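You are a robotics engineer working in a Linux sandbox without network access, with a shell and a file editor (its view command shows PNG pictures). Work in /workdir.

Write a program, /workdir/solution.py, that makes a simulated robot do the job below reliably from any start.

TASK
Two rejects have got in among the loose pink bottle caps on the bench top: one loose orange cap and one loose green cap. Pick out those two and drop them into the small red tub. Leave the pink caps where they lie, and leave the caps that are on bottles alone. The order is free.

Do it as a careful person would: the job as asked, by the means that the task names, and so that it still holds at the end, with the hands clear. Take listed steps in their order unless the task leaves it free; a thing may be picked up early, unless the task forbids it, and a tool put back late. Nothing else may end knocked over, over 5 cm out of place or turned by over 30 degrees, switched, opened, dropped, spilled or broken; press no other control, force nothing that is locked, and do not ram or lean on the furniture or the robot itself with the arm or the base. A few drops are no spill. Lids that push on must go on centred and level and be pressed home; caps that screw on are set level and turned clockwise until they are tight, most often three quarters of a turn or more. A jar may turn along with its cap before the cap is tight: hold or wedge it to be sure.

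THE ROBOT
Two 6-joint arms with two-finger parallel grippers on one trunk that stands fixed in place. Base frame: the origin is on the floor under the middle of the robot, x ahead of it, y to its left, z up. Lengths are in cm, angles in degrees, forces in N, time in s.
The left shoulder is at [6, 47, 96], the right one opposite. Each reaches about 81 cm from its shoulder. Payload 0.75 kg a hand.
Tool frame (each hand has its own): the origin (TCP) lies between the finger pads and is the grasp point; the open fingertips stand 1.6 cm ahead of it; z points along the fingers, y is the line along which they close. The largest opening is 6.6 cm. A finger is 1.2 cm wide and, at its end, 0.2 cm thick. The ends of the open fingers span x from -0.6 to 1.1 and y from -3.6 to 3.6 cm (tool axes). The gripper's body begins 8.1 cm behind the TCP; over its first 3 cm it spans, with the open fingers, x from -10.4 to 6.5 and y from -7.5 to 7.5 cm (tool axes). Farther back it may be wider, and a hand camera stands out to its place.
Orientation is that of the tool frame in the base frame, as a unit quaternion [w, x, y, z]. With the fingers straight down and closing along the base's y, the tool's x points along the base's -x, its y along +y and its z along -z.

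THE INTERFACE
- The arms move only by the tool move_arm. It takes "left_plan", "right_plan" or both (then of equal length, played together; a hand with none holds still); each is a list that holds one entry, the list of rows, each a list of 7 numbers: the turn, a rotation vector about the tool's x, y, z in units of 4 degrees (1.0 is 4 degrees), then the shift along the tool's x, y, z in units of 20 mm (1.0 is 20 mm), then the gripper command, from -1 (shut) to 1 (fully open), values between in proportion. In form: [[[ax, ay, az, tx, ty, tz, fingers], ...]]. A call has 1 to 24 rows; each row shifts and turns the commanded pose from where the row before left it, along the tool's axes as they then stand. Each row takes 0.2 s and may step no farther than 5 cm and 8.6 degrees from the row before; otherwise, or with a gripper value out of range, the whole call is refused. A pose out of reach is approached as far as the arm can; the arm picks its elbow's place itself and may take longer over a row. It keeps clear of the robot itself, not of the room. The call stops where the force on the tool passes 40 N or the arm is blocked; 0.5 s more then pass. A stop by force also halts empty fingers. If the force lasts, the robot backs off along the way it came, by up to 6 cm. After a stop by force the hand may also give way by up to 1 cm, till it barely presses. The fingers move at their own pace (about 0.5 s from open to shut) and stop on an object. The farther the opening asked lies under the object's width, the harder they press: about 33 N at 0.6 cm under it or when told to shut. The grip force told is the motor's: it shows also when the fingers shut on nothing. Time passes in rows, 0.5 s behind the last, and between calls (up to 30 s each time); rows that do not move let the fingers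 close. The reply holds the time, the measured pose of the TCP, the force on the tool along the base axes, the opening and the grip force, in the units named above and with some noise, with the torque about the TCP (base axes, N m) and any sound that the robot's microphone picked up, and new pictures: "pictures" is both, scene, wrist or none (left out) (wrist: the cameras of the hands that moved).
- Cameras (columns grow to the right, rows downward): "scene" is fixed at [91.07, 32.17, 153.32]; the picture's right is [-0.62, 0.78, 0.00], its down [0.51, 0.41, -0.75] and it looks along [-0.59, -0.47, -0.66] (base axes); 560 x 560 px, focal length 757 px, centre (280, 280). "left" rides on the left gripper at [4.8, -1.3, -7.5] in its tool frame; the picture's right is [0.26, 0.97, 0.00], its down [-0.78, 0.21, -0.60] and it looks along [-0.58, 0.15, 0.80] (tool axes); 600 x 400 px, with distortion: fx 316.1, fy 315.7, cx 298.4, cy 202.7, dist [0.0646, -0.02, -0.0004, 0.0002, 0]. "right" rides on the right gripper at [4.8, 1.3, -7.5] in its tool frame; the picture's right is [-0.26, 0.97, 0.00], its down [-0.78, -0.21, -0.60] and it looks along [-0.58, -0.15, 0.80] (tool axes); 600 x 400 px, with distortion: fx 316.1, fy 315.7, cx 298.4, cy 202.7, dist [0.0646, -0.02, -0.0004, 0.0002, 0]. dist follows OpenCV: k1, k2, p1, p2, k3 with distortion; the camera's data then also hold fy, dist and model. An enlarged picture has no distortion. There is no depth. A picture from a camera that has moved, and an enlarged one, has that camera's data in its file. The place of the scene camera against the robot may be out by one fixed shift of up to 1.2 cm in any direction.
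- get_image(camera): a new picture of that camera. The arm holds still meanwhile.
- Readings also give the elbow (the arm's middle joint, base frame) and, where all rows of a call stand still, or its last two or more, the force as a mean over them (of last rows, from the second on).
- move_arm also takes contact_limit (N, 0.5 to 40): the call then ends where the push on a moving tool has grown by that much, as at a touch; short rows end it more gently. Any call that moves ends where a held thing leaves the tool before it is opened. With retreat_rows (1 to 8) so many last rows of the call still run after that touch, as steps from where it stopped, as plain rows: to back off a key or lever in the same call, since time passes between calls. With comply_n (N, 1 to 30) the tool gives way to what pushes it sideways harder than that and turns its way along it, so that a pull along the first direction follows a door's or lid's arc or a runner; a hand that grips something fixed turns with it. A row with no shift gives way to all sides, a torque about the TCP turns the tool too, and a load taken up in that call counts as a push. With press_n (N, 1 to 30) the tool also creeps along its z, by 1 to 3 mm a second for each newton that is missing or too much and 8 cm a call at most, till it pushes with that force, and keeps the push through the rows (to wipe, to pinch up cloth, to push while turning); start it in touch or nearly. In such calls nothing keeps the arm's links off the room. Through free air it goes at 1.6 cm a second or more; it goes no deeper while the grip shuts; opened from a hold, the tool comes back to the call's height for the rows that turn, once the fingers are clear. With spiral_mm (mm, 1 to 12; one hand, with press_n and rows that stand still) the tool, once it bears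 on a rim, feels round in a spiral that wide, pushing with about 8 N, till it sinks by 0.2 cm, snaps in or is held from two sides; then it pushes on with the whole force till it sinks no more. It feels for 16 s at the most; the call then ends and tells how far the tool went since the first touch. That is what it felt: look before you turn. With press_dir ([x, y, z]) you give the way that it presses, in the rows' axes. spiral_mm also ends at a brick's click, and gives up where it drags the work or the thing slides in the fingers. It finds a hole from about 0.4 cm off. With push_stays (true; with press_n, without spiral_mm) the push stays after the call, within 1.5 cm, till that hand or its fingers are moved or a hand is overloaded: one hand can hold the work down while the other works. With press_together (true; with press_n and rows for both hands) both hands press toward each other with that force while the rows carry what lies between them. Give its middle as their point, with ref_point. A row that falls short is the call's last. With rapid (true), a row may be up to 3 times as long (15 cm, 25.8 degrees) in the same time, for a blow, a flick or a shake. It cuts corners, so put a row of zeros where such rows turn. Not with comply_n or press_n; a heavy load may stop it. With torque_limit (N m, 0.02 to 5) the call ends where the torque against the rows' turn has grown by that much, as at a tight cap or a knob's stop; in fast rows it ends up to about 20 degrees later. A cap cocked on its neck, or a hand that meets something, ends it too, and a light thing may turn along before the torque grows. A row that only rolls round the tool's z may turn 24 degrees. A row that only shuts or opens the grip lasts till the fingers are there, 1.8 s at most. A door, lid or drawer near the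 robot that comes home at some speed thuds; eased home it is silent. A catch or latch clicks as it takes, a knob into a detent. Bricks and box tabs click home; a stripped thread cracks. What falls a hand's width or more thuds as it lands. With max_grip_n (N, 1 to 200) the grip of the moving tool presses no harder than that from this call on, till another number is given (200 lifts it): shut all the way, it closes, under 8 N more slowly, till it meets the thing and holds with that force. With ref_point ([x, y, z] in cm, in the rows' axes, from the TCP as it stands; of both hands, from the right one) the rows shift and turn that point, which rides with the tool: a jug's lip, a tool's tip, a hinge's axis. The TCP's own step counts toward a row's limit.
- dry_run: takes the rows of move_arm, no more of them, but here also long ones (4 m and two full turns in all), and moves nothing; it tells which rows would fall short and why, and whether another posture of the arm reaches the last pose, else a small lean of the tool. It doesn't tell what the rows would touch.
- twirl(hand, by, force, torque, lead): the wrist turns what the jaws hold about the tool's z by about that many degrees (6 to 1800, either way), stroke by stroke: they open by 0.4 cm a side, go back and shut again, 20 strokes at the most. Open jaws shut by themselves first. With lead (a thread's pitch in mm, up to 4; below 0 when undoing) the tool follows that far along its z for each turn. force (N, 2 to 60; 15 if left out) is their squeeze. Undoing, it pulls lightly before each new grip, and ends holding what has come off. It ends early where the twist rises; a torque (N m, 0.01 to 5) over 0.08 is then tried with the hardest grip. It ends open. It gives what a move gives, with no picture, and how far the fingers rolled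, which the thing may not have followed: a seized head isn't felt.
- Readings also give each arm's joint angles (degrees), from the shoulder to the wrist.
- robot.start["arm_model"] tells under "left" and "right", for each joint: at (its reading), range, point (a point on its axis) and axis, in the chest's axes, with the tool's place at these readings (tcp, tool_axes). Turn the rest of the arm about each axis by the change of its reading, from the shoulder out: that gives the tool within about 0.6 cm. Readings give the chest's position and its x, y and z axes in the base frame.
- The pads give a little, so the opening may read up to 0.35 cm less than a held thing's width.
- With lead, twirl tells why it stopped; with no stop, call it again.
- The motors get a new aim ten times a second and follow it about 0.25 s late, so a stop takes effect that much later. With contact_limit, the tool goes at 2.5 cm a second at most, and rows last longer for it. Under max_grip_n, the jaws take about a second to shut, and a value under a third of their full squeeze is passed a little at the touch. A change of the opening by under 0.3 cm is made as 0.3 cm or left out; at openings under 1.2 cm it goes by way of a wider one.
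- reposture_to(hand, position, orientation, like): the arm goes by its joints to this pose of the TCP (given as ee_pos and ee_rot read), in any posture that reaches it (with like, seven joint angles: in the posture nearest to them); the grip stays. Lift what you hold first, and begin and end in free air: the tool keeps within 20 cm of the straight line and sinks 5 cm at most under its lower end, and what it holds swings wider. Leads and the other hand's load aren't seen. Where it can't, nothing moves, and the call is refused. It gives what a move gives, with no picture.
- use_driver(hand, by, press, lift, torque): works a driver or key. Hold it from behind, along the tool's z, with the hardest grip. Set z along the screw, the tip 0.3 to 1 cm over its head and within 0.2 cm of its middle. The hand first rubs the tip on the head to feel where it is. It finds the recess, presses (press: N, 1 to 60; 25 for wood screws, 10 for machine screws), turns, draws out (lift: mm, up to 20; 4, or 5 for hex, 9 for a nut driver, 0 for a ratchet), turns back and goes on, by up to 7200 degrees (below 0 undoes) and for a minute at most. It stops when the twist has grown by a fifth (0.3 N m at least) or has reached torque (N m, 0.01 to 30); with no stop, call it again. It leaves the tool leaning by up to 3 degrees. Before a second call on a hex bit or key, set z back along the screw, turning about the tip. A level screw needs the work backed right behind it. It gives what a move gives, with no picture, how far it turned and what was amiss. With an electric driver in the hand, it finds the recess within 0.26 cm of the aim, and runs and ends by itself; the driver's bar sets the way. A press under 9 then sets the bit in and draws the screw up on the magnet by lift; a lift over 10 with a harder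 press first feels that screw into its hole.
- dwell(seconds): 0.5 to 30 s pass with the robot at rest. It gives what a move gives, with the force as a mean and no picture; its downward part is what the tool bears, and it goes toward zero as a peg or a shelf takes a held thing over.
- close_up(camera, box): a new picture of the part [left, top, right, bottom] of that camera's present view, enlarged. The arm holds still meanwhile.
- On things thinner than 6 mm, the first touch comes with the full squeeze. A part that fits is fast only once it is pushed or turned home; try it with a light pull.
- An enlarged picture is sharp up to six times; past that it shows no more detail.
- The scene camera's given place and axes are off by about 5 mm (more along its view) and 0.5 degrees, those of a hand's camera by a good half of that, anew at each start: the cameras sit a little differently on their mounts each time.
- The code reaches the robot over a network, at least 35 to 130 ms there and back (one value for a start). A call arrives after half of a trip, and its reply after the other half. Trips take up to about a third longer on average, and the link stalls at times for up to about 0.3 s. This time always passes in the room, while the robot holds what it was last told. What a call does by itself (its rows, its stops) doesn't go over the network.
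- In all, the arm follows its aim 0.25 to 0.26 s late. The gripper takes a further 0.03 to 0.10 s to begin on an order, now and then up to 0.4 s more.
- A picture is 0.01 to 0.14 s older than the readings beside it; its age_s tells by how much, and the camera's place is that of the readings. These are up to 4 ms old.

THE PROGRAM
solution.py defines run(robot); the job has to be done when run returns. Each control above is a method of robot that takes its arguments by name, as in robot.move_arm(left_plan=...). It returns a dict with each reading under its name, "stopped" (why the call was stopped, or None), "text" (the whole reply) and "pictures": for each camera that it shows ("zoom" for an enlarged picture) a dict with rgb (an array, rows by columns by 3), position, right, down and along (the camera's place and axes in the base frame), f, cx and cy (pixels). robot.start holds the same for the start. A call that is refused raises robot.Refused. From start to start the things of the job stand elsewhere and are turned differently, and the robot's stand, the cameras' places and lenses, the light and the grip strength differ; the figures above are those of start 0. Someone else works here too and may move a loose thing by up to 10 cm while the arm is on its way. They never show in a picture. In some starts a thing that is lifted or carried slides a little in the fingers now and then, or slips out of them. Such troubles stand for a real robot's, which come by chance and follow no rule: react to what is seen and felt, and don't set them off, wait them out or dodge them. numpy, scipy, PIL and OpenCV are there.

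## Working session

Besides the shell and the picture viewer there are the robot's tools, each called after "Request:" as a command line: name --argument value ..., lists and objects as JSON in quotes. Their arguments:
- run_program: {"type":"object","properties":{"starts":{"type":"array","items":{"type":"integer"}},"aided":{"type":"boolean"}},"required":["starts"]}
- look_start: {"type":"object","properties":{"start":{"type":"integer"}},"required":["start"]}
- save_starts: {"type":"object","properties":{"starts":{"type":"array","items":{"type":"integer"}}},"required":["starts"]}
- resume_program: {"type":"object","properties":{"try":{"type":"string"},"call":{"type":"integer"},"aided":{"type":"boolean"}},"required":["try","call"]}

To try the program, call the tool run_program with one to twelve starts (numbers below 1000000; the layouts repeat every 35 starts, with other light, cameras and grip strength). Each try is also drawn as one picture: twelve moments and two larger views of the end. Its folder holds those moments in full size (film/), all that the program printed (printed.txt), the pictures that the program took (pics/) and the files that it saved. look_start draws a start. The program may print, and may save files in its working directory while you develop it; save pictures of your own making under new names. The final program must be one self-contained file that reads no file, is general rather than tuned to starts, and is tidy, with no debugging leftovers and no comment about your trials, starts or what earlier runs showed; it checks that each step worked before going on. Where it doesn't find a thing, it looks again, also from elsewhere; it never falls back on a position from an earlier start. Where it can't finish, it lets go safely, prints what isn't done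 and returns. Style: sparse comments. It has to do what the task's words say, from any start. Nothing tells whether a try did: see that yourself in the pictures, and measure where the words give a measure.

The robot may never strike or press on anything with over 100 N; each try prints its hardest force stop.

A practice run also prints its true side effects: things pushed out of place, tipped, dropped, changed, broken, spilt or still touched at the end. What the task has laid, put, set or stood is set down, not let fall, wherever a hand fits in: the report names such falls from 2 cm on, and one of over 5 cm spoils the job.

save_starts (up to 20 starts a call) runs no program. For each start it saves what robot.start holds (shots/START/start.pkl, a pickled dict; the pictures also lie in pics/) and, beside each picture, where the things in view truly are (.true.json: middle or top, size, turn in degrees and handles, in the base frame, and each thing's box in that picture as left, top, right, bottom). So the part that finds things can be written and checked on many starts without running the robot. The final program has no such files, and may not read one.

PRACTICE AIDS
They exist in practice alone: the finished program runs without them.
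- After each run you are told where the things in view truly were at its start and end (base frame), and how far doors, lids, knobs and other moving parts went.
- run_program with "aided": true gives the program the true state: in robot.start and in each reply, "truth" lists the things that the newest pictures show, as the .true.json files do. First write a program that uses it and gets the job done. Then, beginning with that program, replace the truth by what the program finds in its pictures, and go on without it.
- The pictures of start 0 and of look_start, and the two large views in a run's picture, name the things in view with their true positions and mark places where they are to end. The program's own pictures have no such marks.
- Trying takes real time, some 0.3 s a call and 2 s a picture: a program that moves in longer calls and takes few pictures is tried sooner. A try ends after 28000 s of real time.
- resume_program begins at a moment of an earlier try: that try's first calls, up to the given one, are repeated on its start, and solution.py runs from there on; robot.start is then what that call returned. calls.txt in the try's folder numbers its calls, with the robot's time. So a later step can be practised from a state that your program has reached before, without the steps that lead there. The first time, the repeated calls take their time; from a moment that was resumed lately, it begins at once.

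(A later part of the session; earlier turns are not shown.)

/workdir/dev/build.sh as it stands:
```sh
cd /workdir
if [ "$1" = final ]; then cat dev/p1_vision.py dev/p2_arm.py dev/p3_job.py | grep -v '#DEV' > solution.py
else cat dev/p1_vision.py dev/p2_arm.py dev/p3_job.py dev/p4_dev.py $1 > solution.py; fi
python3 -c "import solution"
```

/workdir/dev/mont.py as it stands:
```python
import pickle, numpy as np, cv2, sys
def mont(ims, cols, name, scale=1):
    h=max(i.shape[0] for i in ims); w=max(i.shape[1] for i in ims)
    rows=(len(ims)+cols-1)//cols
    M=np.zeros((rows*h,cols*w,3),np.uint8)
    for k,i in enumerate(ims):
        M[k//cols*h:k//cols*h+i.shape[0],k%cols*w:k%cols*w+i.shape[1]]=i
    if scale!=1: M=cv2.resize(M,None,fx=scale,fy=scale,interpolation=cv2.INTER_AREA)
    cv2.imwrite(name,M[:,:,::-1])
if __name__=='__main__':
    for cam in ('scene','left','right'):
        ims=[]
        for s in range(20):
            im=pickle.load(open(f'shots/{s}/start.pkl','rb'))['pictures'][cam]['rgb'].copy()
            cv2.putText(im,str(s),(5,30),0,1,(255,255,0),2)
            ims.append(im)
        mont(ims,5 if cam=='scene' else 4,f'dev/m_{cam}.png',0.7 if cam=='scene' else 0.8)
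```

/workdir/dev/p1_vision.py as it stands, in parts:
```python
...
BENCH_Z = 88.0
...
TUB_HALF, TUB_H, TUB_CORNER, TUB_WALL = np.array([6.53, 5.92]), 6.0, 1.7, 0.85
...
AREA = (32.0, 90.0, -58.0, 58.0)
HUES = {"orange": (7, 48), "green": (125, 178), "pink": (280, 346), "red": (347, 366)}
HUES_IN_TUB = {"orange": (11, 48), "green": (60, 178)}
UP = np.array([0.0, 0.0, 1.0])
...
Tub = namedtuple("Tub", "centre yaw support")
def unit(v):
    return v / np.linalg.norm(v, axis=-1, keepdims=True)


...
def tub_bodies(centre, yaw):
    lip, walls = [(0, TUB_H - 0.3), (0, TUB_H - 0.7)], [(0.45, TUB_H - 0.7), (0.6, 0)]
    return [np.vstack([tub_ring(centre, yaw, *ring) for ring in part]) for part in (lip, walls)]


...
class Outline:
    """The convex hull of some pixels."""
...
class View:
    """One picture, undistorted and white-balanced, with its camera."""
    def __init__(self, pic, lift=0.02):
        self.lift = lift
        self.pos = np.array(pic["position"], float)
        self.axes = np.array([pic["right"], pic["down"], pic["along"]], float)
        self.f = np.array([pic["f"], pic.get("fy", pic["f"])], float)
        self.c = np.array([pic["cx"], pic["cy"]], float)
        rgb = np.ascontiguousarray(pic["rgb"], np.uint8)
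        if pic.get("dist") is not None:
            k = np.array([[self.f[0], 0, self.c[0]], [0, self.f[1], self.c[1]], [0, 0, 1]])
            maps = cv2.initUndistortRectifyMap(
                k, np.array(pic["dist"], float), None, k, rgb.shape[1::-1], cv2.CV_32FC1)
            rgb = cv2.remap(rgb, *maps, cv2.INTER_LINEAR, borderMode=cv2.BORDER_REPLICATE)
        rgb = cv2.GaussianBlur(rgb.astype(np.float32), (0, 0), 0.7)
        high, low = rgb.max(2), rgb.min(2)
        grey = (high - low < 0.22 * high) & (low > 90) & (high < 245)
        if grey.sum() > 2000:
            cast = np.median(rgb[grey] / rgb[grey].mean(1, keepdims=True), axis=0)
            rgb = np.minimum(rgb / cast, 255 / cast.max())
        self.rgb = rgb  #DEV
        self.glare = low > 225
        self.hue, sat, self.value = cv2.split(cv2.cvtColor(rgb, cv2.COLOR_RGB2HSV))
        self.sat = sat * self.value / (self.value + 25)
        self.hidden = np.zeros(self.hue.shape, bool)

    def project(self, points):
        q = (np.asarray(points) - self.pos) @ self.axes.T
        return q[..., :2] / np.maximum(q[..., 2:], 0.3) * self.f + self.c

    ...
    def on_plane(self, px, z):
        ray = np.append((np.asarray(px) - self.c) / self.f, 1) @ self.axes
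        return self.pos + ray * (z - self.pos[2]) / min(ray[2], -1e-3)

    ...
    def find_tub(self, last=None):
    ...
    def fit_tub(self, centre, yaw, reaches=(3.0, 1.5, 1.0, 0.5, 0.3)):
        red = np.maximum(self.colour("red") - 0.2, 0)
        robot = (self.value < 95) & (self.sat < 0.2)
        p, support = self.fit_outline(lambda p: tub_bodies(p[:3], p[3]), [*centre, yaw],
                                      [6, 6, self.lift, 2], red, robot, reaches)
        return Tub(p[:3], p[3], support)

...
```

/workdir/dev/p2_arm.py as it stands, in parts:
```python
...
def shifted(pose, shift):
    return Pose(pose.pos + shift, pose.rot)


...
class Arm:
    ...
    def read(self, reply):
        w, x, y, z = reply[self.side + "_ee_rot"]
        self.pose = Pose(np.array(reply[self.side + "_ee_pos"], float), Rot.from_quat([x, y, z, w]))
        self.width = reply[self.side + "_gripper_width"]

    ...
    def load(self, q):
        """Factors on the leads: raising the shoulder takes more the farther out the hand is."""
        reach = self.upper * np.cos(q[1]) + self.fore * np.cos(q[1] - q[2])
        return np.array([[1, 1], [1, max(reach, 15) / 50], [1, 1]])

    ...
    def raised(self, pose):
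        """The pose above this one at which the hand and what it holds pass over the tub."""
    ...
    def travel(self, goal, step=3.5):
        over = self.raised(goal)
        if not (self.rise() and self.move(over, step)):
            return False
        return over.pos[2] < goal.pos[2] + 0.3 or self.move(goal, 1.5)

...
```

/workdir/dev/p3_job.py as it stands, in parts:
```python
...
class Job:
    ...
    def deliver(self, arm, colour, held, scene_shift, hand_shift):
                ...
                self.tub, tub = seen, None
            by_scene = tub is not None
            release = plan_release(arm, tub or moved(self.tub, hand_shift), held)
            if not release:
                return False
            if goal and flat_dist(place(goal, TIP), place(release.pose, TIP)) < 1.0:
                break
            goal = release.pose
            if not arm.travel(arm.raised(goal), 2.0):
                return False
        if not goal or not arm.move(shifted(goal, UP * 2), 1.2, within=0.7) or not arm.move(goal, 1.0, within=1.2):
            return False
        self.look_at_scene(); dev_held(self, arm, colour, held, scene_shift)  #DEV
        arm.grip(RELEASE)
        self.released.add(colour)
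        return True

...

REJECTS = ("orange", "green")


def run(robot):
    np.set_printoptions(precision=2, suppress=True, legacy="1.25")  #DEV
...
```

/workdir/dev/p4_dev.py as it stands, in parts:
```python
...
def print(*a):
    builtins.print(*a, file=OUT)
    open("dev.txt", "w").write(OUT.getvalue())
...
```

```bash
cd /workdir && cat > dev/crops.py <<'E'
import sys,pickle,json,numpy as np,cv2
sys.path.insert(0,'/workdir/dev')
from mont import mont
ims=[]
for a in sys.argv[1:]:
    s,cam,c=a.split(':')
    st=pickle.load(open(f'shots/{s}/start.pkl','rb'))
    T=json.load(open(f'shots/{s}/pics/000_scene.true.json'))['things']
    Tc=json.load(open(f'shots/{s}/pics/000_{cam}.true.json'))['things']
    t=[t for t in Tc if np.allclose(t['centre'],T[{'o':0,'g':2,'t':1}[c]]['centre'],atol=0.2)][0]
    b=t['box']; u=(b[0]+b[2])//2; v=(b[1]+b[3])//2
    im=st['pictures'][cam]['rgb']; r=45 if c!='t' else 90
    P=cv2.copyMakeBorder(im,100,100,100,100,0)
    I=cv2.resize(P[v+100-r:v+100+r,u+100-r:u+100+r],(270,270),interpolation=cv2.INTER_CUBIC)
    cv2.putText(I,a+str(im[v,u]),(3,14),0,0.45,(0,0,255),1); ims.append(I)
mont(ims,5,'dev/a.png')
E
python3 dev/crops.py 3:scene:g 35:scene:g 45:scene:g 80:scene:g 83:scene:g 80:scene:o 9:left:o 44:left:o 54:left:o 70:left:o 80:right:g 2:right:o 72:right:o 18:scene:t 40:scene:t
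```

```text
(no output)
```

View /workdir/dev/a.png

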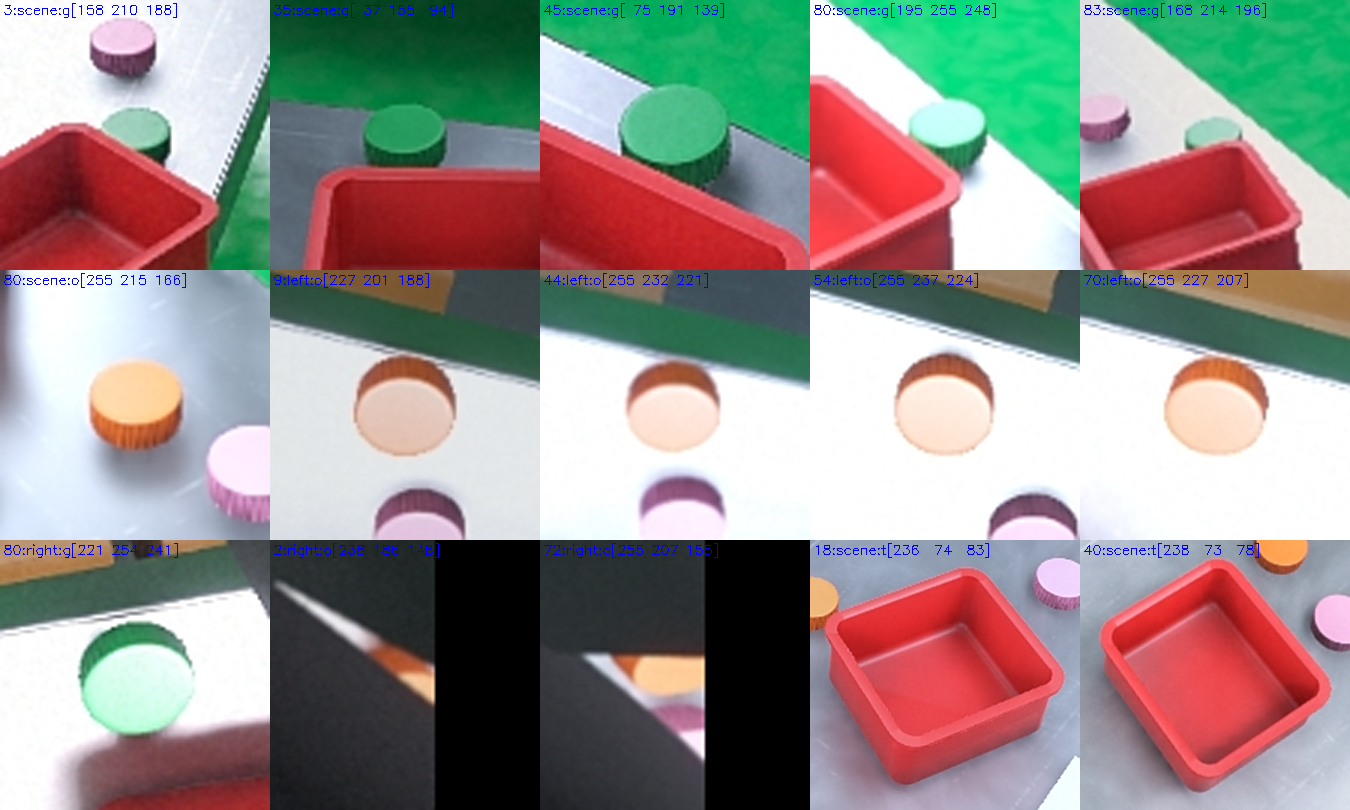

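```bash
cd /workdir && cat > /tmp/t.py <<'E'
import pickle,os,numpy as np,cv2
np.set_printoptions(precision=3,suppress=True)
C=[];G=[]
for s in sorted(int(x) for x in os.listdir('shots')):
    st=pickle.load(open(f'shots/{s}/start.pkl','rb'))
    for cam in ('scene','left','right'):
        rgb=cv2.GaussianBlur(st['pictures'][cam]['rgb'].astype(np.float32),(0,0),0.7)
        high,low=rgb.max(2),rgb.min(2)
        grey=(high-low<0.22*high)&(low>90)&(high<245)
        cast=np.median(rgb[grey]/rgb[grey].mean(1,keepdims=True),axis=0)
        b=cv2.blur(rgb,(7,7)); l=b.min(2); top=l>l.max()-4
        w=np.median(b[top],0)
        C.append(cast)
        if w.max()<250 and top.sum()>500:
            print(s,cam,cast,w,top.sum(),cast/(w/w.mean())); G.append(cast/(w/w.mean()))
C=np.array(C);print(C.mean(0),C.std(0),C.min(0),C.max(0)); G=np.array(G); print(G.mean(0),G.std(0))
for i in range(3): print(C[i::3].mean(0))
E
python3 /tmp/t.py | tail -50
```

```text
3 right [0.933 0.996 1.072] [224.714 227.84  231.307] 3610 [0.946 0.996 1.057]
4 left [0.926 0.992 1.083] [225.101 225.237 224.623] 5371 [0.926 0.991 1.085]
4 right [0.92  0.991 1.09 ] [247.723 247.52  249.101] 624 [0.921 0.994 1.086]
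9 left [0.95  0.989 1.061] [226.588 229.97  231.763] 5783 [0.962 0.987 1.051]
9 right [0.958 0.996 1.047] [223.856 225.379 225.245] 3138 [0.962 0.994 1.045]
10 scene [0.933 0.987 1.076] [237.119 239.808 238.407] 2662 [0.938 0.981 1.076]
12 right [0.913 0.989 1.099] [245.541 248.986 249.521] 2717 [0.923 0.985 1.093]
13 left [0.967 0.985 1.049] [225.592 222.471 222.43 ] 10284 [0.958 0.989 1.055]
13 right [0.963 1.015 1.024] [240.542 244.443 233.603] 7740 [0.959 0.995 1.05 ]
16 right [0.944 0.99  1.067] [238.834 234.317 233.401] 1554 [0.931 0.995 1.077]
18 right [0.939 0.99  1.074] [230.675 235.342 238.117] 7067 [0.955 0.987 1.059]
36 right [0.94  0.984 1.077] [249.923 246.722 245.496] 1430 [0.931 0.986 1.085]
40 scene [0.938 0.986 1.076] [241.99  242.343 241.455] 819 [0.937 0.984 1.078]
42 left [0.902 0.994 1.104] [234.324 243.56  248.423] 3421 [0.931 0.988 1.076]
47 scene [0.964 0.989 1.05 ] [227.719 226.753 227.496] 3937 [0.962 0.992 1.049]
47 left [0.948 0.988 1.063] [243.74  244.698 244.073] 1791 [0.95  0.986 1.064]
50 scene [0.906 0.985 1.11 ] [226.13  232.707 240.639] 767 [0.934 0.987 1.076]
51 right [0.93  0.996 1.074] [215.397 217.668 217.983] 1508 [0.937 0.993 1.07 ]
53 scene [0.904 0.996 1.101] [232.564 241.319 243.332] 3700 [0.929 0.987 1.082]
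54 right [0.953 0.997 1.05 ] [248.839 246.473 244.166] 4137 [0.944 0.997 1.06 ]
70 scene [0.943 0.983 1.077] [245.682 243.456 242.558] 1626 [0.936 0.985 1.083]
71 right [0.924 0.987 1.09 ] [240.064 243.113 246.554] 3135 [0.936 0.987 1.075]
74 scene [0.969 0.995 1.037] [243.337 240.133 235.17 ] 4159 [0.954 0.993 1.056]
76 scene [0.949 0.992 1.058] [243.234 243.193 242.602] 1672 [0.949 0.991 1.06 ]
76 left [0.947 0.986 1.066] [244.453 242.577 240.295] 6690 [0.939 0.986 1.076]
77 right [0.907 0.993 1.101] [231.178 235.798 240.468] 2550 [0.925 0.993 1.08 ]
80 left [0.939 0.986 1.075] [246.306 243.684 242.734] 9607 [0.932 0.988 1.081]
81 left [0.953 0.998 1.051] [245.036 239.929 235.162] 6323 [0.934 0.998 1.073]
83 right [0.925 0.983 1.092] [246.839 246.293 245.689] 2742 [0.923 0.983 1.095]
84 left [0.966 0.987 1.046] [247.544 246.518 248.434] 5549 [0.966 0.991 1.042]
84 right [0.961 0.996 1.043] [197.793 199.513 200.866] 4865 [0.968 0.996 1.036]
85 left [0.913 0.988 1.099] [233.596 242.733 247.67 ] 2090 [0.943 0.982 1.071]
86 right [0.965 1.    1.037] [230.673 230.851 230.09 ] 1718 [0.964 0.998 1.039]
88 left [0.904 0.993 1.105] [232.191 243.039 249.027] 4826 [0.94  0.986 1.072]
[0.937 0.99  1.073] [0.025 0.008 0.024] [0.887 0.96  1.007] [1.034 1.015 1.12 ]
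[0.943 0.99  1.068] [0.014 0.005 0.016]
[0.937 0.99  1.074]
[0.934 0.988 1.077]
[0.939 0.992 1.069]
```

```bash
cd /workdir && python3 - <<'E'
import re
p='dev/p1_vision.py'; s=open(p).read()
s=s.replace('''HUES = {"orange": (7, 48), "green": (125, 178), "pink": (280, 346), "red": (347, 366)}
HUES_IN_TUB = {"orange": (11, 48), "green": (60, 178)}''','''BENCH_TINT = np.array([0.945, 0.99, 1.066])
HUES = {"orange": (7, 58), "green": (110, 183), "pink": (275, 344), "red": (345, 366)}
HUES_IN_TUB = {"orange": (11, 58), "green": (60, 183)}
REJECTS = ("orange", "green")''')
s=s.replace("keepdims=True), axis=0)\n            rgb = np.minimum","keepdims=True), axis=0) / BENCH_TINT\n            rgb = np.minimum")
open(p,'w').write(s)
p='dev/p3_job.py'; s=open(p).read()
s=s.replace('''REJECTS = ("orange", "green")


''','')
open(p,'w').write(s)
E
OMP_NUM_THREADS=1 python3 dev/t_all.py > /tmp/all2.txt; grep '<<<' /tmp/all2.txt; grep scene /tmp/all2.txt | sed -E 's/.*\] -?[0-9]+ ([0-9.]+) \| orange.*/\1/' | sort | head -12 | tr '\n' ' '; grep -o 'orange h[0-9]*' /tmp/all2.txt | sort | uniq -c | tr '\n' ' ';  grep -o 'green h[0-9]*' /tmp/all2.txt | sort | uniq -c | tr '\n' ' '
cat > dev/t_tub3.py <<'E'
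import sys,pickle,json
sys.path.insert(0,'/workdir/dev')
from p1_vision import *
from mont import mont
ims=[]
for s in sys.argv[1:]:
    st=pickle.load(open(f'shots/{s}/start.pkl','rb'))
    v=View(st['pictures']['scene']); t=v.find_tub()
    u,w=v.project(t.centre+[0,0,3]).astype(int); r=100; k=3
    P=cv2.copyMakeBorder(st['pictures']['scene']['rgb'],100,100,100,100,0)
    I=cv2.resize(P[w+100-r:w+100+r,u+100-r:u+100+r],None,fx=k,fy=k,interpolation=cv2.INTER_CUBIC)
    for b in tub_bodies(t.centre,t.yaw):
        c=(Outline(v.project(b)).corners-[u-r,w-r]+0.5)*k-0.5
        cv2.polylines(I,[np.round(c).astype(np.int32)],True,(0,255,255),1)
    v.lift=2.0; t2=v.find_tub()
    cv2.putText(I,f'{s} {t.support:.2f} free z {t2.centre[2]:.1f} {t2.support:.2f}',(3,14),0,0.5,(0,0,255),1); ims.append(I)
mont(ims,2,'dev/a.png')
E
python3 dev/t_tub3.py 18 40 53 3
```

```text
multiprocessing.pool.RemoteTraceback: 
"""
Traceback (most recent call last):
  File "/workdir/dev/t_all.py", line 11, in one
    v=View(st['pictures'][cam],lift=0.02 if cam=='scene' else 2.0)
  File "/workdir/dev/p1_vision.py", line 120, in __init__
    self.hue, sat, self.value = cv2.split(cv2.cvtColor(rgb, cv2.COLOR_RGB2HSV))
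                                          ~~~~~~~~~~~~^^^^^^^^^^^^^^^^^^^^^^^^
cv2.error: OpenCV(4.12.0) /io/opencv/modules/imgproc/src/color.simd_helpers.hpp:94: error: (-2:Unspecified error) in function 'cv::impl::{anonymous}::CvtHelper<VScn, VDcn, VDepth, sizePolicy>::CvtHelper(cv::InputArray, cv::OutputArray, int) [with VScn = cv::impl::{anonymous}::Set<3, 4>; VDcn = cv::impl::{anonymous}::Set<3>; VDepth = cv::impl::{anonymous}::Set<0, 5>; cv::impl::{anonymous}::SizePolicy sizePolicy = cv::impl::<unnamed>::NONE; cv::InputArray = const cv::_InputArray&; cv::OutputArray = const cv::_OutputArray&]'
> Unsupported depth of input image:
>     'VDepth::contains(depth)'
> where
>     'depth' is 6 (CV_64F)

"""

The above exception was the direct cause of the following exception:

Traceback (most recent call last):
  File "/workdir/dev/t_all.py", line 33, in <module>
    for o in p.imap(one,S): print(o)
             ~~~~~~^^^^^^^
cv2.error: OpenCV(4.12.0) /io/opencv/modules/imgproc/src/color.simd_helpers.hpp:94: error: (-2:Unspecified error) in function 'cv::impl::{anonymous}::CvtHelper<VScn, VDcn, VDepth, sizePolicy>::CvtHelper(cv::InputArray, cv::OutputArray, int) [with VScn = cv::impl::{anonymous}::Set<3, 4>; VDcn = cv::impl::{anonymous}::Set<3>; VDepth = cv::impl::{anonymous}::Set<0, 5>; cv::impl::{anonymous}::SizePolicy sizePolicy = cv::impl::<unnamed>::NONE; cv::InputArray = const cv::_InputArray&; cv::OutputArray = const cv::_OutputArray&]'
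> Unsupported depth of input image:
>     'VDepth::contains(depth)'
> where
>     'depth' is 6 (CV_64F)

Traceback (most recent call last):
  File "/workdir/dev/t_tub3.py", line 8, in <module>
    v=View(st['pictures']['scene']); t=v.find_tub()
  File "/workdir/dev/p1_vision.py", line 120, in __init__
    self.hue, sat, self.value = cv2.split(cv2.cvtColor(rgb, cv2.COLOR_RGB2HSV))
                                          ~~~~~~~~~~~~^^^^^^^^^^^^^^^^^^^^^^^^
cv2.error: OpenCV(4.12.0) /io/opencv/modules/imgproc/src/color.simd_helpers.hpp:94: error: (-2:Unspecified error) in function 'cv::impl::{anonymous}::CvtHelper<VScn, VDcn, VDepth, sizePolicy>::CvtHelper(cv::InputArray, cv::OutputArray, int) [with VScn = cv::impl::{anonymous}::Set<3, 4>; VDcn = cv::impl::{anonymous}::Set<3>; VDepth = cv::impl::{anonymous}::Set<0, 5>; cv::impl::{anonymous}::SizePolicy sizePolicy = cv::impl::<unnamed>::NONE; cv::InputArray = const cv::_InputArray&; cv::OutputArray = const cv::_OutputArray&]'
> Unsupported depth of input image:
>     'VDepth::contains(depth)'
> where
>     'depth' is 6 (CV_64F)
```

View /workdir/dev/a.png

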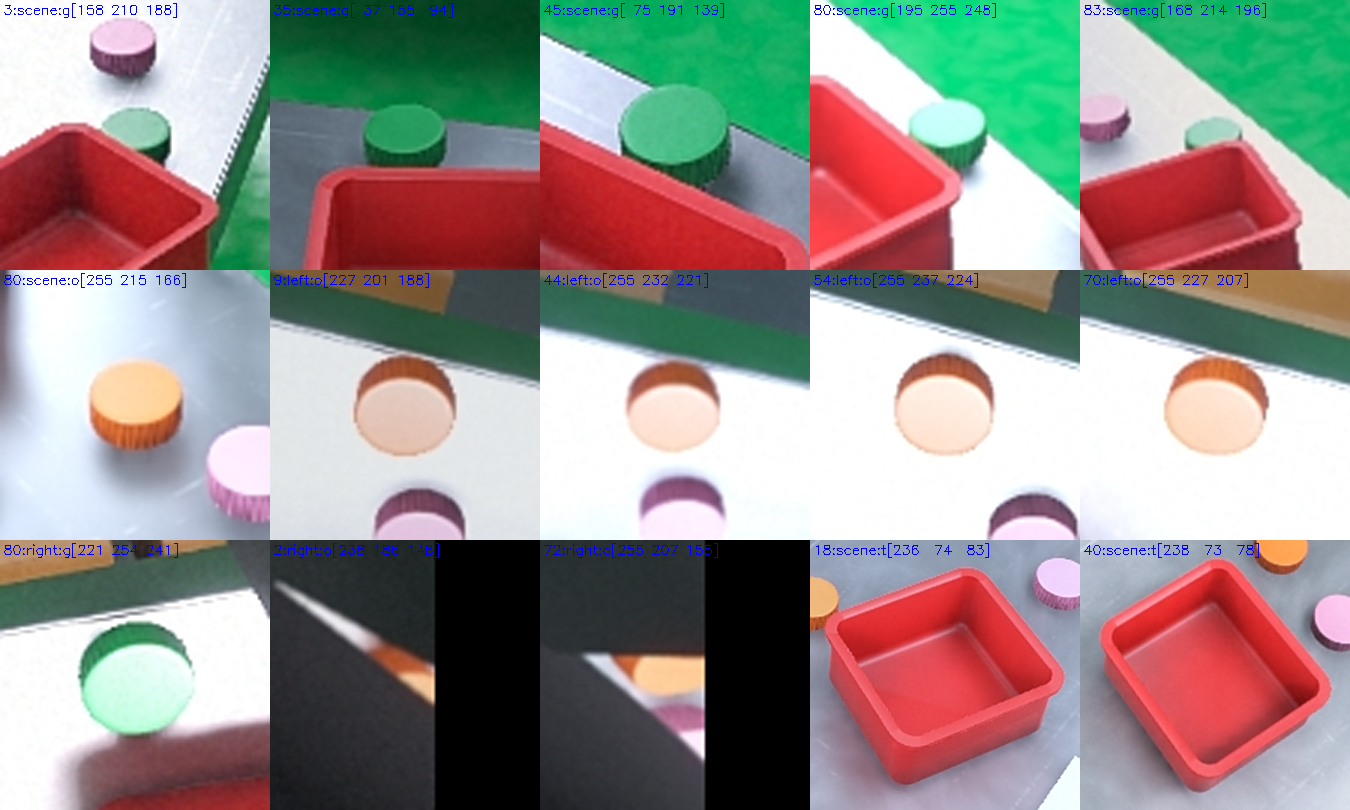

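```bash
cd /workdir && sed -i 's/BENCH_TINT = np.array(/BENCH_TINT = np.float32(/' dev/p1_vision.py
cat > dev/sum_all <<'E'
OMP_NUM_THREADS=1 python3 dev/t_all.py > /tmp/all2.txt; grep '<<<' /tmp/all2.txt; grep scene /tmp/all2.txt | sed -E 's/.*\] -?[0-9]+ ([0-9.]+) \| orange.*/\1/' | sort | head -12 | tr '\n' ' '; echo; grep -o 'orange h[0-9]*' /tmp/all2.txt | cut -dh -f2 | sort -n | uniq | tr '\n' ' '; echo;  grep -o 'green h[0-9]*' /tmp/all2.txt | cut -dh -f2| sort -n | uniq | tr '\n' ' '
E
sh dev/sum_all; python3 dev/t_tub3.py 18 40 53 3
```

```text
2 right | orange h27 s0.34 v232 [-25.3 -30.5] 0.44 0.35 <<<< | green h151 s0.62 v208 [-0.7 -0.7] 1.00 0.57
7 right | orange h340 s0.08 v173 [-8.6 -8.8] 0.43 0.43 <<<< | green h151 s0.48 v213 [-1.   0.9] 1.00 0.30
18 left | orange h28 s0.51 v253 [0.9 0.4] 1.00 0.47 | green h162 s0.25 v48 [-12.4  38.7] 0.81 0.47 <<<<
19 right | orange h14 s0.55 v162 [-11.3 -22.2] 0.40 0.33 <<<< | green h151 s0.61 v232 [ 0.8 -1. ] 1.00 0.36
35 scene tub [-0.7  0.9] -1 1.00 | orange h18 s0.55 v221 [-0.5  1. ] 0.97 | green h148 s0.65 v154 [-0.6  1.1] 0.56 0.39 <<<<
37 right | orange h28 s0.39 v228 [-25.3 -30.4] 0.44 0.38 <<<< | green h152 s0.63 v194 [-1.3 -0.7] 1.00 0.50
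53 right | orange h26 s0.22 v254 [-13.4   2.6] 0.46 0.46 <<<< | green h151 s0.58 v225 [ 0.8 -0.1] 1.00 0.47
54 right | orange h22 s0.41 v244 [2.  0.5] 0.57 0.47 <<<< | green h149 s0.62 v192 [ 0.2 -1.1] 1.00 0.40
80 scene tub [ 2.  -0.1] -2 0.85 | orange h36 s0.32 v248 [ 2.2 -0. ] 0.96 | green h170 s0.16 v248 [2.2 0.4] 0.40 0.36 <<<<
80 right | orange h327 s0.07 v58 [-15.5 -22.1] 0.44 0.30 <<<< | green h180 s0.12 v246 [-0.6  1.3] 1.00 0.53
88 right | orange h18 s0.20 v157 [-14.4 -15.3] 0.43 0.38 <<<< | green h152 s0.61 v213 [ 0.9 -0.6] 1.00 0.56
89 right | orange h24 s0.54 v250 [ -6.2 -11. ] 0.49 0.47 <<<< | green h149 s0.63 v209 [-0.  -1.1] 1.00 0.44
0.55 0.56 0.62 0.79 0.79 0.84 0.85 0.85 0.85 0.90 0.90 0.91 
14 15 17 18 19 20 21 22 23 24 25 26 27 28 29 30 31 32 33 34 35 36 38 40 45 327 340 
146 147 148 149 150 151 152 153 154 156 157 158 160 161 162 166 170 174 180 
```

View /workdir/dev/a.png

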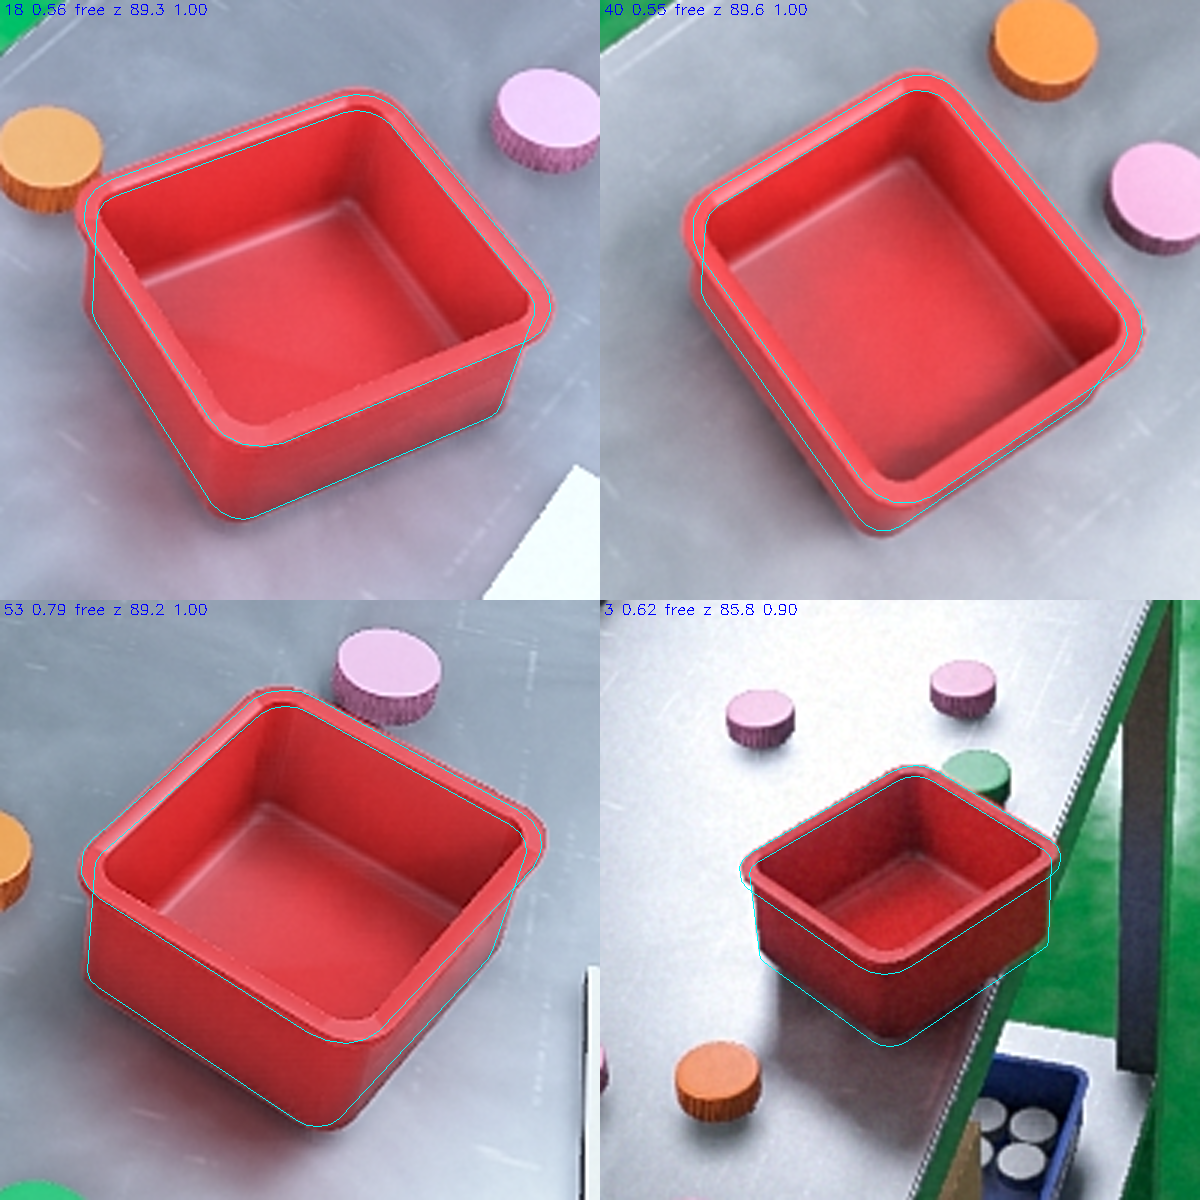

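```bash
cd /workdir && python3 - <<'E'
p='dev/p1_vision.py'; s=open(p).read()
s=s.replace('"green": (110, 183)','"green": (118, 190)').replace('"green": (60, 183)','"green": (60, 185)')
s=s.replace('''                                      [6, 6, self.lift, 2], red, robot, reaches)
        return Tub(p[:3], p[3], support)''','''                                      [6, 6, 2, 2], red, robot, reaches)
        if self.lift < 1:
            p[:3] = self.on_plane(self.project(p[:3] + UP * TUB_H / 2), BENCH_Z + TUB_H / 2) - UP * TUB_H / 2
        return Tub(p[:3], p[3], support)''')
open(p,'w').write(s)
p='dev/p3_job.py'; s=open(p).read()
s=s.replace('''            if not arm.travel(arm.raised(goal), 2.0):
                return False
''','''            dev_tub(self, arm, held, goal, tub)  #DEV
            if not arm.travel(arm.raised(goal), 2.0):
                return False
''')
open(p,'w').write(s)
open('dev/p4_dev.py','a').write('''TUBLOG = []
def dev_tub(job, arm, held, goal, tub):
    over = arm.raised(goal)
    inward = unit((arm.shoulder - over.pos) * [1, 1, 0])
    for back, up in ((10, 1), (5, 0), (0, 0)):
        arm.travel(shifted(over, inward * back + UP * up), 2.0)
        job.robot.get_image(camera="scene"); T = job.robot.truth
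        pic = job.robot.get_image(camera=arm.side)["pictures"][arm.side]
        T = T + job.robot.truth
        TUBLOG.append(dict(back=back, pic=pic, pos=arm.pose.pos, quat=arm.pose.rot.as_quat(), width=arm.width, mount=arm.mount, held=tuple(held), tub=tuple(tub), truth=T))
    pickle.dump(TUBLOG, open("tub.pkl", "wb"))
''')
E
sh dev/build.sh
```

```text
(no output)
```

Request:
run_program --starts '[6,0,2,44,80,83,18,40]' --aided true

```text
start 6: the program ran to its end; ended at 92 s after 72 calls; force stops 0; side effects: none; picture: runs/009_start6/film.png
truly, at the start (base frame, cm): spare cap middle [54.1, 1.9, 88.8], turned 16.0 degrees; cup middle [58.0, -11.3, 91.0], turned 51.0 degrees; spare cap middle [44.8, -22.2, 88.8], turned -95.0 degrees; spare cap middle [51.0, -33.0, 88.8], turned -90.0 degrees; pill bottle middle [75.0, 46.0, 92.9], turned -40.0 degrees; spare cap middle [62.0, -27.0, 88.8], turned -90.0 degrees; bottle cap middle [75.0, 64.0, 97.3], turned 155.0 degrees; spare cap middle [51.0, 13.0, 88.8], turned -90.0 degrees; pill bottle middle [75.0, 64.0, 92.9], turned 155.0 degrees; spare cap middle [61.0, 4.0, 88.8], turned -90.0 degrees
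truly, at the end (base frame, cm): spare cap middle [58.8, -14.2, 89.2], turned 88.0 degrees; cup middle [58.0, -11.3, 91.0], turned 51.0 degrees; spare cap middle [58.6, -11.3, 90.1], turned -79.0 degrees; spare cap middle [51.0, -33.0, 88.8], turned -90.0 degrees; spare cap middle [51.0, 13.0, 88.8], turned -90.0 degrees; spare cap middle [62.0, -27.0, 88.8], turned -90.0 degrees; spare cap middle [61.0, 15.0, 88.8], turned -90.0 degrees
attempts 4 [] ["done {'green', 'orange'}"]

start 0: the program ran to its end; ended at 88 s after 72 calls; force stops 0; side effects: none; picture: runs/009_start0/film.png
truly, at the start (base frame, cm): spare cap middle [49.2, 7.4, 88.8], turned 94.0 degrees; cup middle [65.1, -3.6, 91.0], turned -170.0 degrees; spare cap middle [50.4, -8.9, 88.8], turned -137.0 degrees; spare cap middle [56.0, -28.0, 88.8], turned -90.0 degrees; spare cap middle [56.0, 18.0, 88.8], turned -90.0 degrees; spare cap middle [67.0, -22.0, 88.8], turned -90.0 degrees
truly, at the end (base frame, cm): spare cap middle [63.6, -5.1, 89.2], turned -177.0 degrees; cup middle [65.1, -3.6, 91.0], turned -170.0 degrees; spare cap middle [67.9, -6.0, 89.2], turned -57.0 degrees; spare cap middle [56.0, -28.0, 88.8], turned -90.0 degrees; spare cap middle [56.0, 18.0, 88.8], turned -90.0 degrees
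attempts 4 [] ["done {'green', 'orange'}"]

start 2: the program ran to its end; ended at 99 s after 77 calls; force stops 0; side effects: none; picture: runs/009_start2/film.png
truly, at the start (base frame, cm): spare cap middle [64.1, 12.5, 88.8], turned 40.0 degrees; cup middle [60.1, -10.0, 91.0], turned 12.0 degrees; spare cap middle [68.5, -22.9, 88.8], turned 97.0 degrees; spare cap middle [61.0, -23.0, 88.8], turned -90.0 degrees
truly, at the end (base frame, cm): spare cap middle [63.5, -10.6, 89.2], turned 34.0 degrees; cup middle [60.1, -10.0, 91.0], turned 12.0 degrees; spare cap middle [61.1, -9.3, 90.1], turned 85.0 degrees; spare cap middle [61.0, -23.0, 88.8], turned -90.0 degrees; spare cap middle [61.0, 23.0, 88.8], turned -90.0 degrees
attempts 4 [] ["done {'orange', 'green'}"]

start 44: the program ran to its end; ended at 102 s after 83 calls; force stops 0; side effects: none; picture: runs/009_start44/film.png
truly, at the start (base frame, cm): spare cap middle [49.2, 20.5, 88.8], turned -39.0 degrees; cup middle [60.3, -1.6, 91.0], turned 35.0 degrees; spare cap middle [49.9, -16.3, 88.8], turned -162.0 degrees; spare cap middle [56.0, -23.0, 88.8], turned -90.0 degrees; spare cap middle [56.0, 23.0, 88.8], turned -90.0 degrees
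truly, at the end (base frame, cm): spare cap middle [62.1, -3.9, 89.2], turned 132.0 degrees; cup middle [60.3, -1.6, 91.0], turned 35.0 degrees; spare cap middle [62.2, 0.5, 89.2], turned 13.0 degrees; spare cap middle [56.0, 23.0, 88.8], turned -90.0 degrees; spare cap middle [56.0, -23.0, 88.8], turned -90.0 degrees
attempts 5 [] ["done {'orange', 'green'}"]

start 80: the program ran to its end; ended at 104 s after 84 calls; force stops 0; side effects: none; picture: runs/009_start80/film.png
truly, at the start (base frame, cm): spare cap middle [52.6, 16.5, 88.8], turned -107.0 degrees; cup middle [56.0, -0.9, 91.0], turned -88.0 degrees; spare cap middle [44.6, -4.9, 88.8], turned -104.0 degrees; spare cap middle [51.0, 23.0, 88.8], turned -90.0 degrees; spare cap middle [51.0, -23.0, 88.8], turned -90.0 degrees; spare cap middle [61.0, 14.0, 88.8], turned -90.0 degrees; spare cap middle [61.0, 25.0, 88.8], turned -90.0 degrees; spare cap middle [62.0, -17.0, 88.8], turned -90.0 degrees
truly, at the end (base frame, cm): spare cap middle [57.3, -2.3, 89.2], turned -110.0 degrees; cup middle [56.0, -0.9, 91.0], turned -88.0 degrees; spare cap middle [58.3, -0.8, 90.4], turned -113.0 degrees; spare cap middle [51.0, 23.0, 88.8], turned -90.0 degrees; spare cap middle [51.0, -23.0, 88.8], turned -90.0 degrees; spare cap middle [61.0, 25.0, 88.8], turned -90.0 degrees; spare cap middle [62.0, -17.0, 88.8], turned -90.0 degrees
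attempts 4 [] ["done {'green', 'orange'}"]

start 83: the program ran to its end; ended at 99 s after 78 calls; force stops 1, the hardest at 40 N; side effects: none; picture: runs/009_start83/film.png
truly, at the start (base frame, cm): spare cap middle [53.2, 3.5, 88.8], turned 46.0 degrees; cup middle [55.3, -12.0, 91.0], turned -10.0 degrees; spare cap middle [46.3, -24.7, 88.8], turned 116.0 degrees; spare cap middle [51.0, -33.0, 88.8], turned -90.0 degrees; spare cap middle [62.0, -27.0, 88.8], turned -90.0 degrees; bottle cap middle [75.0, 64.0, 97.3], turned 155.0 degrees; pill bottle middle [75.0, 64.0, 92.9], turned 155.0 degrees; spare cap middle [51.0, 13.0, 88.8], turned -90.0 degrees; spare cap middle [61.0, 4.0, 88.8], turned -90.0 degrees
truly, at the end (base frame, cm): spare cap middle [57.8, -15.0, 89.2], turned -76.0 degrees; cup middle [55.3, -12.0, 91.0], turned -10.0 degrees; spare cap middle [55.8, -11.8, 90.0], turned 134.0 degrees; spare cap middle [51.0, -33.0, 88.8], turned -90.0 degrees; spare cap middle [51.0, 13.0, 88.8], turned -90.0 degrees; spare cap middle [62.0, -27.0, 88.8], turned -90.0 degrees; spare cap middle [61.0, 15.0, 88.8], turned -90.0 degrees
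attempts 4 ["   NOTE 33.3 ['left hand out of reach, approached as far as the arm can: row 2 (row 2: joint 4, 6 at its end (1 is at the shoulder", "   NOTE 37.9 ['left hand out of reach, approached as far as the arm can: row 2 (row 2: joint 4, 6 at its end (1 is at the shoulder", "   NOTE 40.5 ['left hand out of reach, approached as far as the arm can: row 3 (row 3: joint 4, 6 at its end (1 is at the shoulder", "   NOTE 46.8 ['left hand out of reach, approached as far as the arm can: row 2 (row 2: joint 4, 6 at its end (1 is at the shoulder"] ["done {'orange', 'green'}"]

start 18: the program ran to its end; ended at 85 s after 72 calls; force stops 0; side effects: none; picture: runs/009_start18/film.png
truly, at the start (base frame, cm): spare cap middle [47.7, -0.8, 88.8], turned 149.0 degrees; cup middle [59.7, -1.5, 91.0], turned -113.0 degrees; spare cap middle [53.9, -16.4, 88.8], turned -96.0 degrees; spare cap middle [51.0, -23.0, 88.8], turned -90.0 degrees; spare cap middle [51.0, 23.0, 88.8], turned -90.0 degrees; spare cap middle [62.0, -17.0, 88.8], turned -90.0 degrees; spare cap middle [61.0, 14.0, 88.8], turned -90.0 degrees; spare cap middle [61.0, 25.0, 88.8], turned -90.0 degrees
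truly, at the end (base frame, cm): spare cap middle [56.0, -3.3, 89.2], turned -76.0 degrees; cup middle [59.7, -1.5, 91.0], turned -113.0 degrees; spare cap middle [61.1, 0.7, 89.2], turned 66.0 degrees; spare cap middle [51.0, -23.0, 88.8], turned -90.0 degrees; spare cap middle [51.0, 23.0, 88.8], turned -90.0 degrees; spare cap middle [61.0, 25.0, 88.8], turned -90.0 degrees; spare cap middle [62.0, -17.0, 88.8], turned -90.0 degrees
attempts 4 [] ["done {'green', 'orange'}"]

start 40: the program ran to its end; ended at 107 s after 83 calls; force stops 0; side effects: none; picture: runs/009_start40/film.png
truly, at the start (base frame, cm): spare cap middle [53.5, 15.2, 88.8], turned -93.0 degrees; cup middle [58.4, 2.2, 91.0], turned -6.0 degrees; spare cap middle [47.3, -13.1, 88.8], turned 20.0 degrees; spare cap middle [51.0, 23.0, 88.8], turned -90.0 degrees; spare cap middle [51.0, -23.0, 88.8], turned -90.0 degrees; spare cap middle [61.0, 14.0, 88.8], turned -90.0 degrees; spare cap middle [62.0, -17.0, 88.8], turned -90.0 degrees; spare cap middle [61.0, 25.0, 88.8], turned -90.0 degrees
truly, at the end (base frame, cm): spare cap middle [60.0, 0.3, 89.2], turned -81.0 degrees; cup middle [58.4, 2.2, 91.0], turned -6.0 degrees; spare cap middle [58.2, 1.9, 90.2], turned -57.0 degrees; spare cap middle [51.0, 23.0, 88.8], turned -90.0 degrees; spare cap middle [51.0, -23.0, 88.8], turned -90.0 degrees; spare cap middle [61.0, 25.0, 88.8], turned -90.0 degrees; spare cap middle [62.0, -17.0, 88.8], turned -90.0 degrees
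attempts 5 [] ["done {'green', 'orange'}"]
```

```bash
cd /workdir && dev/lg 009_start83 420 | sed -n '1,200p' | grep -v mount | cut -c1-420 | sed -n '20,75p'
```

```text
 servo 1 ([53.04, 4.04, 88.42]) ([ 0.01, -0.02, 1. ]), 0.97) [0.78 0.45 5.71]
 move left [52.65 5.43 91.65] err [-0.05 0.15 -0.07] ways [0 0 0] lead [ 0.02 -0.23 -1.33] d 54.5 F 21
 servo 2 ([53.19, 4.04, 88.41]) ([0.01, 0.02, 1. ]), 0.90) [0.41 0.11 3.54]
 move left [53.13 4.3 89.82] err [0.08 0.09 0. ] ways [0 0 0] lead [-0.02 -0.11 -0.96] d 55.1 F 21
 servo 3 ([53.22, 4.11, 88.46]) ([0. , 0.04, 1. ]), 0.89) [ 0.57 -0.05 1.27]
 miss [ 0.04 0.03 -0.05]
 width 4.02
 move left [ 53.26 4.24 100.66] err [ 0.09 -0.2 -0.81] ways [-1 0 0] lead [ 0.12 0.46 -1.45] d 58.0 F 22
 held [0.52 0.09 1.36] 0.72 4.02
 scene tub ([ 56.47, -10.94, 88. ]), yaw=-0.16, 0.98)
 HELD left at [53.52 3.7 98.44] shift [-1.13 -0.44 -0.34] c2-pred [0. 0. 0.] sup 0.00 true-arm [-0.12 -0.5 0.46] relerr [-0.07 0.11 0.12]
 release plan turn 0 tilt 80 fall 6.0 d 54.2 clear 1.0 margin 1.9 dist 76.4
 move left [ 47.06 -1.69 103.19] err [-0.24 -0.18 -0.65] ways [0 0 1] lead [-0.34 0.3 -0. ] d 45.2 F 7
 move left [ 50.28 -5.52 102.19] err [ 0.05 -0.29 0.14] ways [0 0 0] lead [-0.64 0.28 -0.57] d 50.2 F 19
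 NOTE 33.3 ['left hand out of reach, approached as far as the arm can: row 2 (row 2: joint 4, 6 at its end (1 is at the shoulder); short by 1.5 cm and 2.0 degrees)']
 move left [ 53.5 -9.34 102.19] err [-0.12 -0.23 -0.92] ways [0 0 0] lead [-0.71 1.07 -0.53] d 54.9 F 36
 move left [ 53.5 -9.34 102.19] err [ 0.32 0.05 -0.83] ways [-1 1 -1] lead [-1.18 3.67 -0.03] d 55.0 F 29
 scene tub ([ 56.52, -10.88, 88. ]), yaw=2.96, 0.88)
 HELD left at [ 54.68 -10.19 100.6 ] shift [-1.13 -0.44 -0.34] c2-pred [-0.67 -0.23 -0. ] sup 0.28 true-arm [-0.88 0.29 -0.9 ] relerr [-0.79 0.97 -1.24]
 release plan turn 0 tilt 80 fall 6.0 d 54.1 clear 0.9 margin 1.9 dist 76.4
 NOTE 37.9 ['left hand out of reach, approached as far as the arm can: row 2 (row 2: joint 4, 6 at its end (1 is at the shoulder); short by 1.0 cm and 1.0 degrees)']
 move left [53.5 -9.34 98.41] err [ 0.27 -0.12 -1.5 ] ways [0 0 1] lead [-1.14 2.73 1.1 ] d 54.6 F 18
 NOTE 40.5 ['left hand out of reach, approached as far as the arm can: row 3 (row 3: joint 4, 6 at its end (1 is at the shoulder); short by 0.5 cm and 1.0 degrees)']
 move left [53.5 -9.34 98.41] err [-0.08 -0.11 1.3 ] ways [0 1 0] lead [-1.4 3.76 -0.14] d 54.4 F 22
 move left [ 53.41 -9.46 102.35] err [-0.23 -0.13 0.01] ways [-1 1 0] lead [-1.11 3.66 -0.4 ] d 54.7 F 32
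ATTEMPT orange
 NOTE 46.8 ['left hand out of reach, approached as far as the arm can: row 2 (row 2: joint 4, 6 at its end (1 is at the shoulder); short by 1.9 cm and 4.0 degrees)', 'stops so far: 1, the hardest at 40 N', 'stopped in row 3 (left hand): the force on the tool passed its limit at 40 N (the readings are from after the stop); the commanded pose is now the measured one']
 NOTE 51.3 ['left hand out of reach, approached as far as the arm can: row 19 (row 19: joint 4 at its end (1 is at the shoulder); short by 0.8 cm and 1.0 degrees)', 'stops so far: 1, the hardest at 40 N']
 NOTE 52.9 ['left hand out of reach, approached as far as the arm can: row 5 (row 5: joint 4 at its end (1 is at the shoulder); short by 0.9 cm and 2.0 degrees)', 'stops so far: 1, the hardest at 40 N']
 NOTE 54.4 ['left hand out of reach, approached as far as the arm can: row 5 (row 5: joint 4 at its end (1 is at the shoulder); short by 1.7 cm and 1.0 degrees)', 'stops so far: 1, the hardest at 40 N']
 scene tub ([ 56.5 , -10.95, 88. ]), yaw=-0.16, 0.98)
 inside orange 7.1
ATTEMPT green
 scene tub ([ 56.49, -10.97, 88. ]), yaw=-0.16, 0.96)
 inside green 0.0
 caps [(([ 48. , -23.01, 88.8 ]), 0.67), (([30.6 , 36.84, 88.8 ]), 0.44), (([41.18, 29.48, 88.8 ]), 0.35)]
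 release plan turn 0 tilt 80 fall 5.9 d 54.3 clear 0.9 margin 1.6 dist 76.9
 option left None 6.29
 release plan turn 20 tilt 35 fall 3.4 d 54.5 clear 1.0 margin 1.9 dist 62.0
 option right Grasp(cost=0.0, yaw=29.73, tilt=25, clearance=2.81) 3.72
 NOTE 63.4 ['stops so far: 1, the hardest at 40 N']
 move right [ 37.58 -28.96 107. ] err [ 0.07 -0.16 -0.54] ways [1 0 0] lead [ 0.67 0.17 -0.6 ] d 46.3 F 14
 overview right [ 48. -23.01 88.8 ] ([ 52.92, -14.73, 89.92]), yaw=2.93, 0.68)
 inside green 0.0
 caps [(([ 46.59, -25.31, 88.54]), 1.0), (([ 38.11, -43.25, 90.39]), 0.3), (([ 36.75, -20.47, 89.68]), 0.25)]
 grasp Grasp(cost=0.0, yaw=28.12, tilt=25, clearance=2.67) turn 0.0
 NOTE 67.1 ['stops so far: 1, the hardest at 40 N']
 move right [ 43.05 -27.1 98.93] err [-0.08 -0.38 -0.76] ways [0 0 1] lead [0.23 0.22 0.36] d 38.8 F 7
 NOTE 68.2 ['stops so far: 1, the hardest at 40 N']
 move right [ 43.05 -27.1 97.48] err [ 0.09 -0.1 -0.55] ways [1 0 1] lead [0.39 0.12 0.09] d 38.0 F 6
 servo 0 ([ 46.31, -24.64, 88.57]) ([-0. , -0.02, 1. ]), 0.97) [0.21 0.88 9.26]
 NOTE 70.1 ['stops so far: 1, the hardest at 40 N']
 move right [ 44.59 -25.64 94.01] err [-0.1 0.04 -0.19] ways [1 0 0] lead [ 0.13 0.28 -0.5 ] d 38.9 F 12
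 servo 1 ([ 46.23, -24.68, 88.65]) ([ 0.02, -0.01, 1. ]), 0.93) [ 0.44 -0.05 5.51]
 NOTE 71.9 ['stops so far: 1, the hardest at 40 N']
 move right [ 45.46 -25.17 92.05] err [-0.17 0.05 0.06] ways [0 0 0] lead [-0.08 -0. -0.79] d 39.4 F 12
```

```bash
cd /workdir && cat > dev/t_hand_tub.py <<'E'
import sys,pickle,glob
sys.path.insert(0,'/workdir'); sys.path.insert(0,'/workdir/dev')
import solution as S
from solution import *
from builtins import print
from mont import mont
np.set_printoptions(precision=2,suppress=True)
ims=[]
for f in sorted(glob.glob('runs/009*/tub.pkl')):
    for L in pickle.load(open(f,'rb')):
        ims.append(L['pic']['rgb'])
mont(ims[:24],6,'dev/a.png',0.5)
E
python3 dev/t_hand_tub.py
```

```text
(no output)
```

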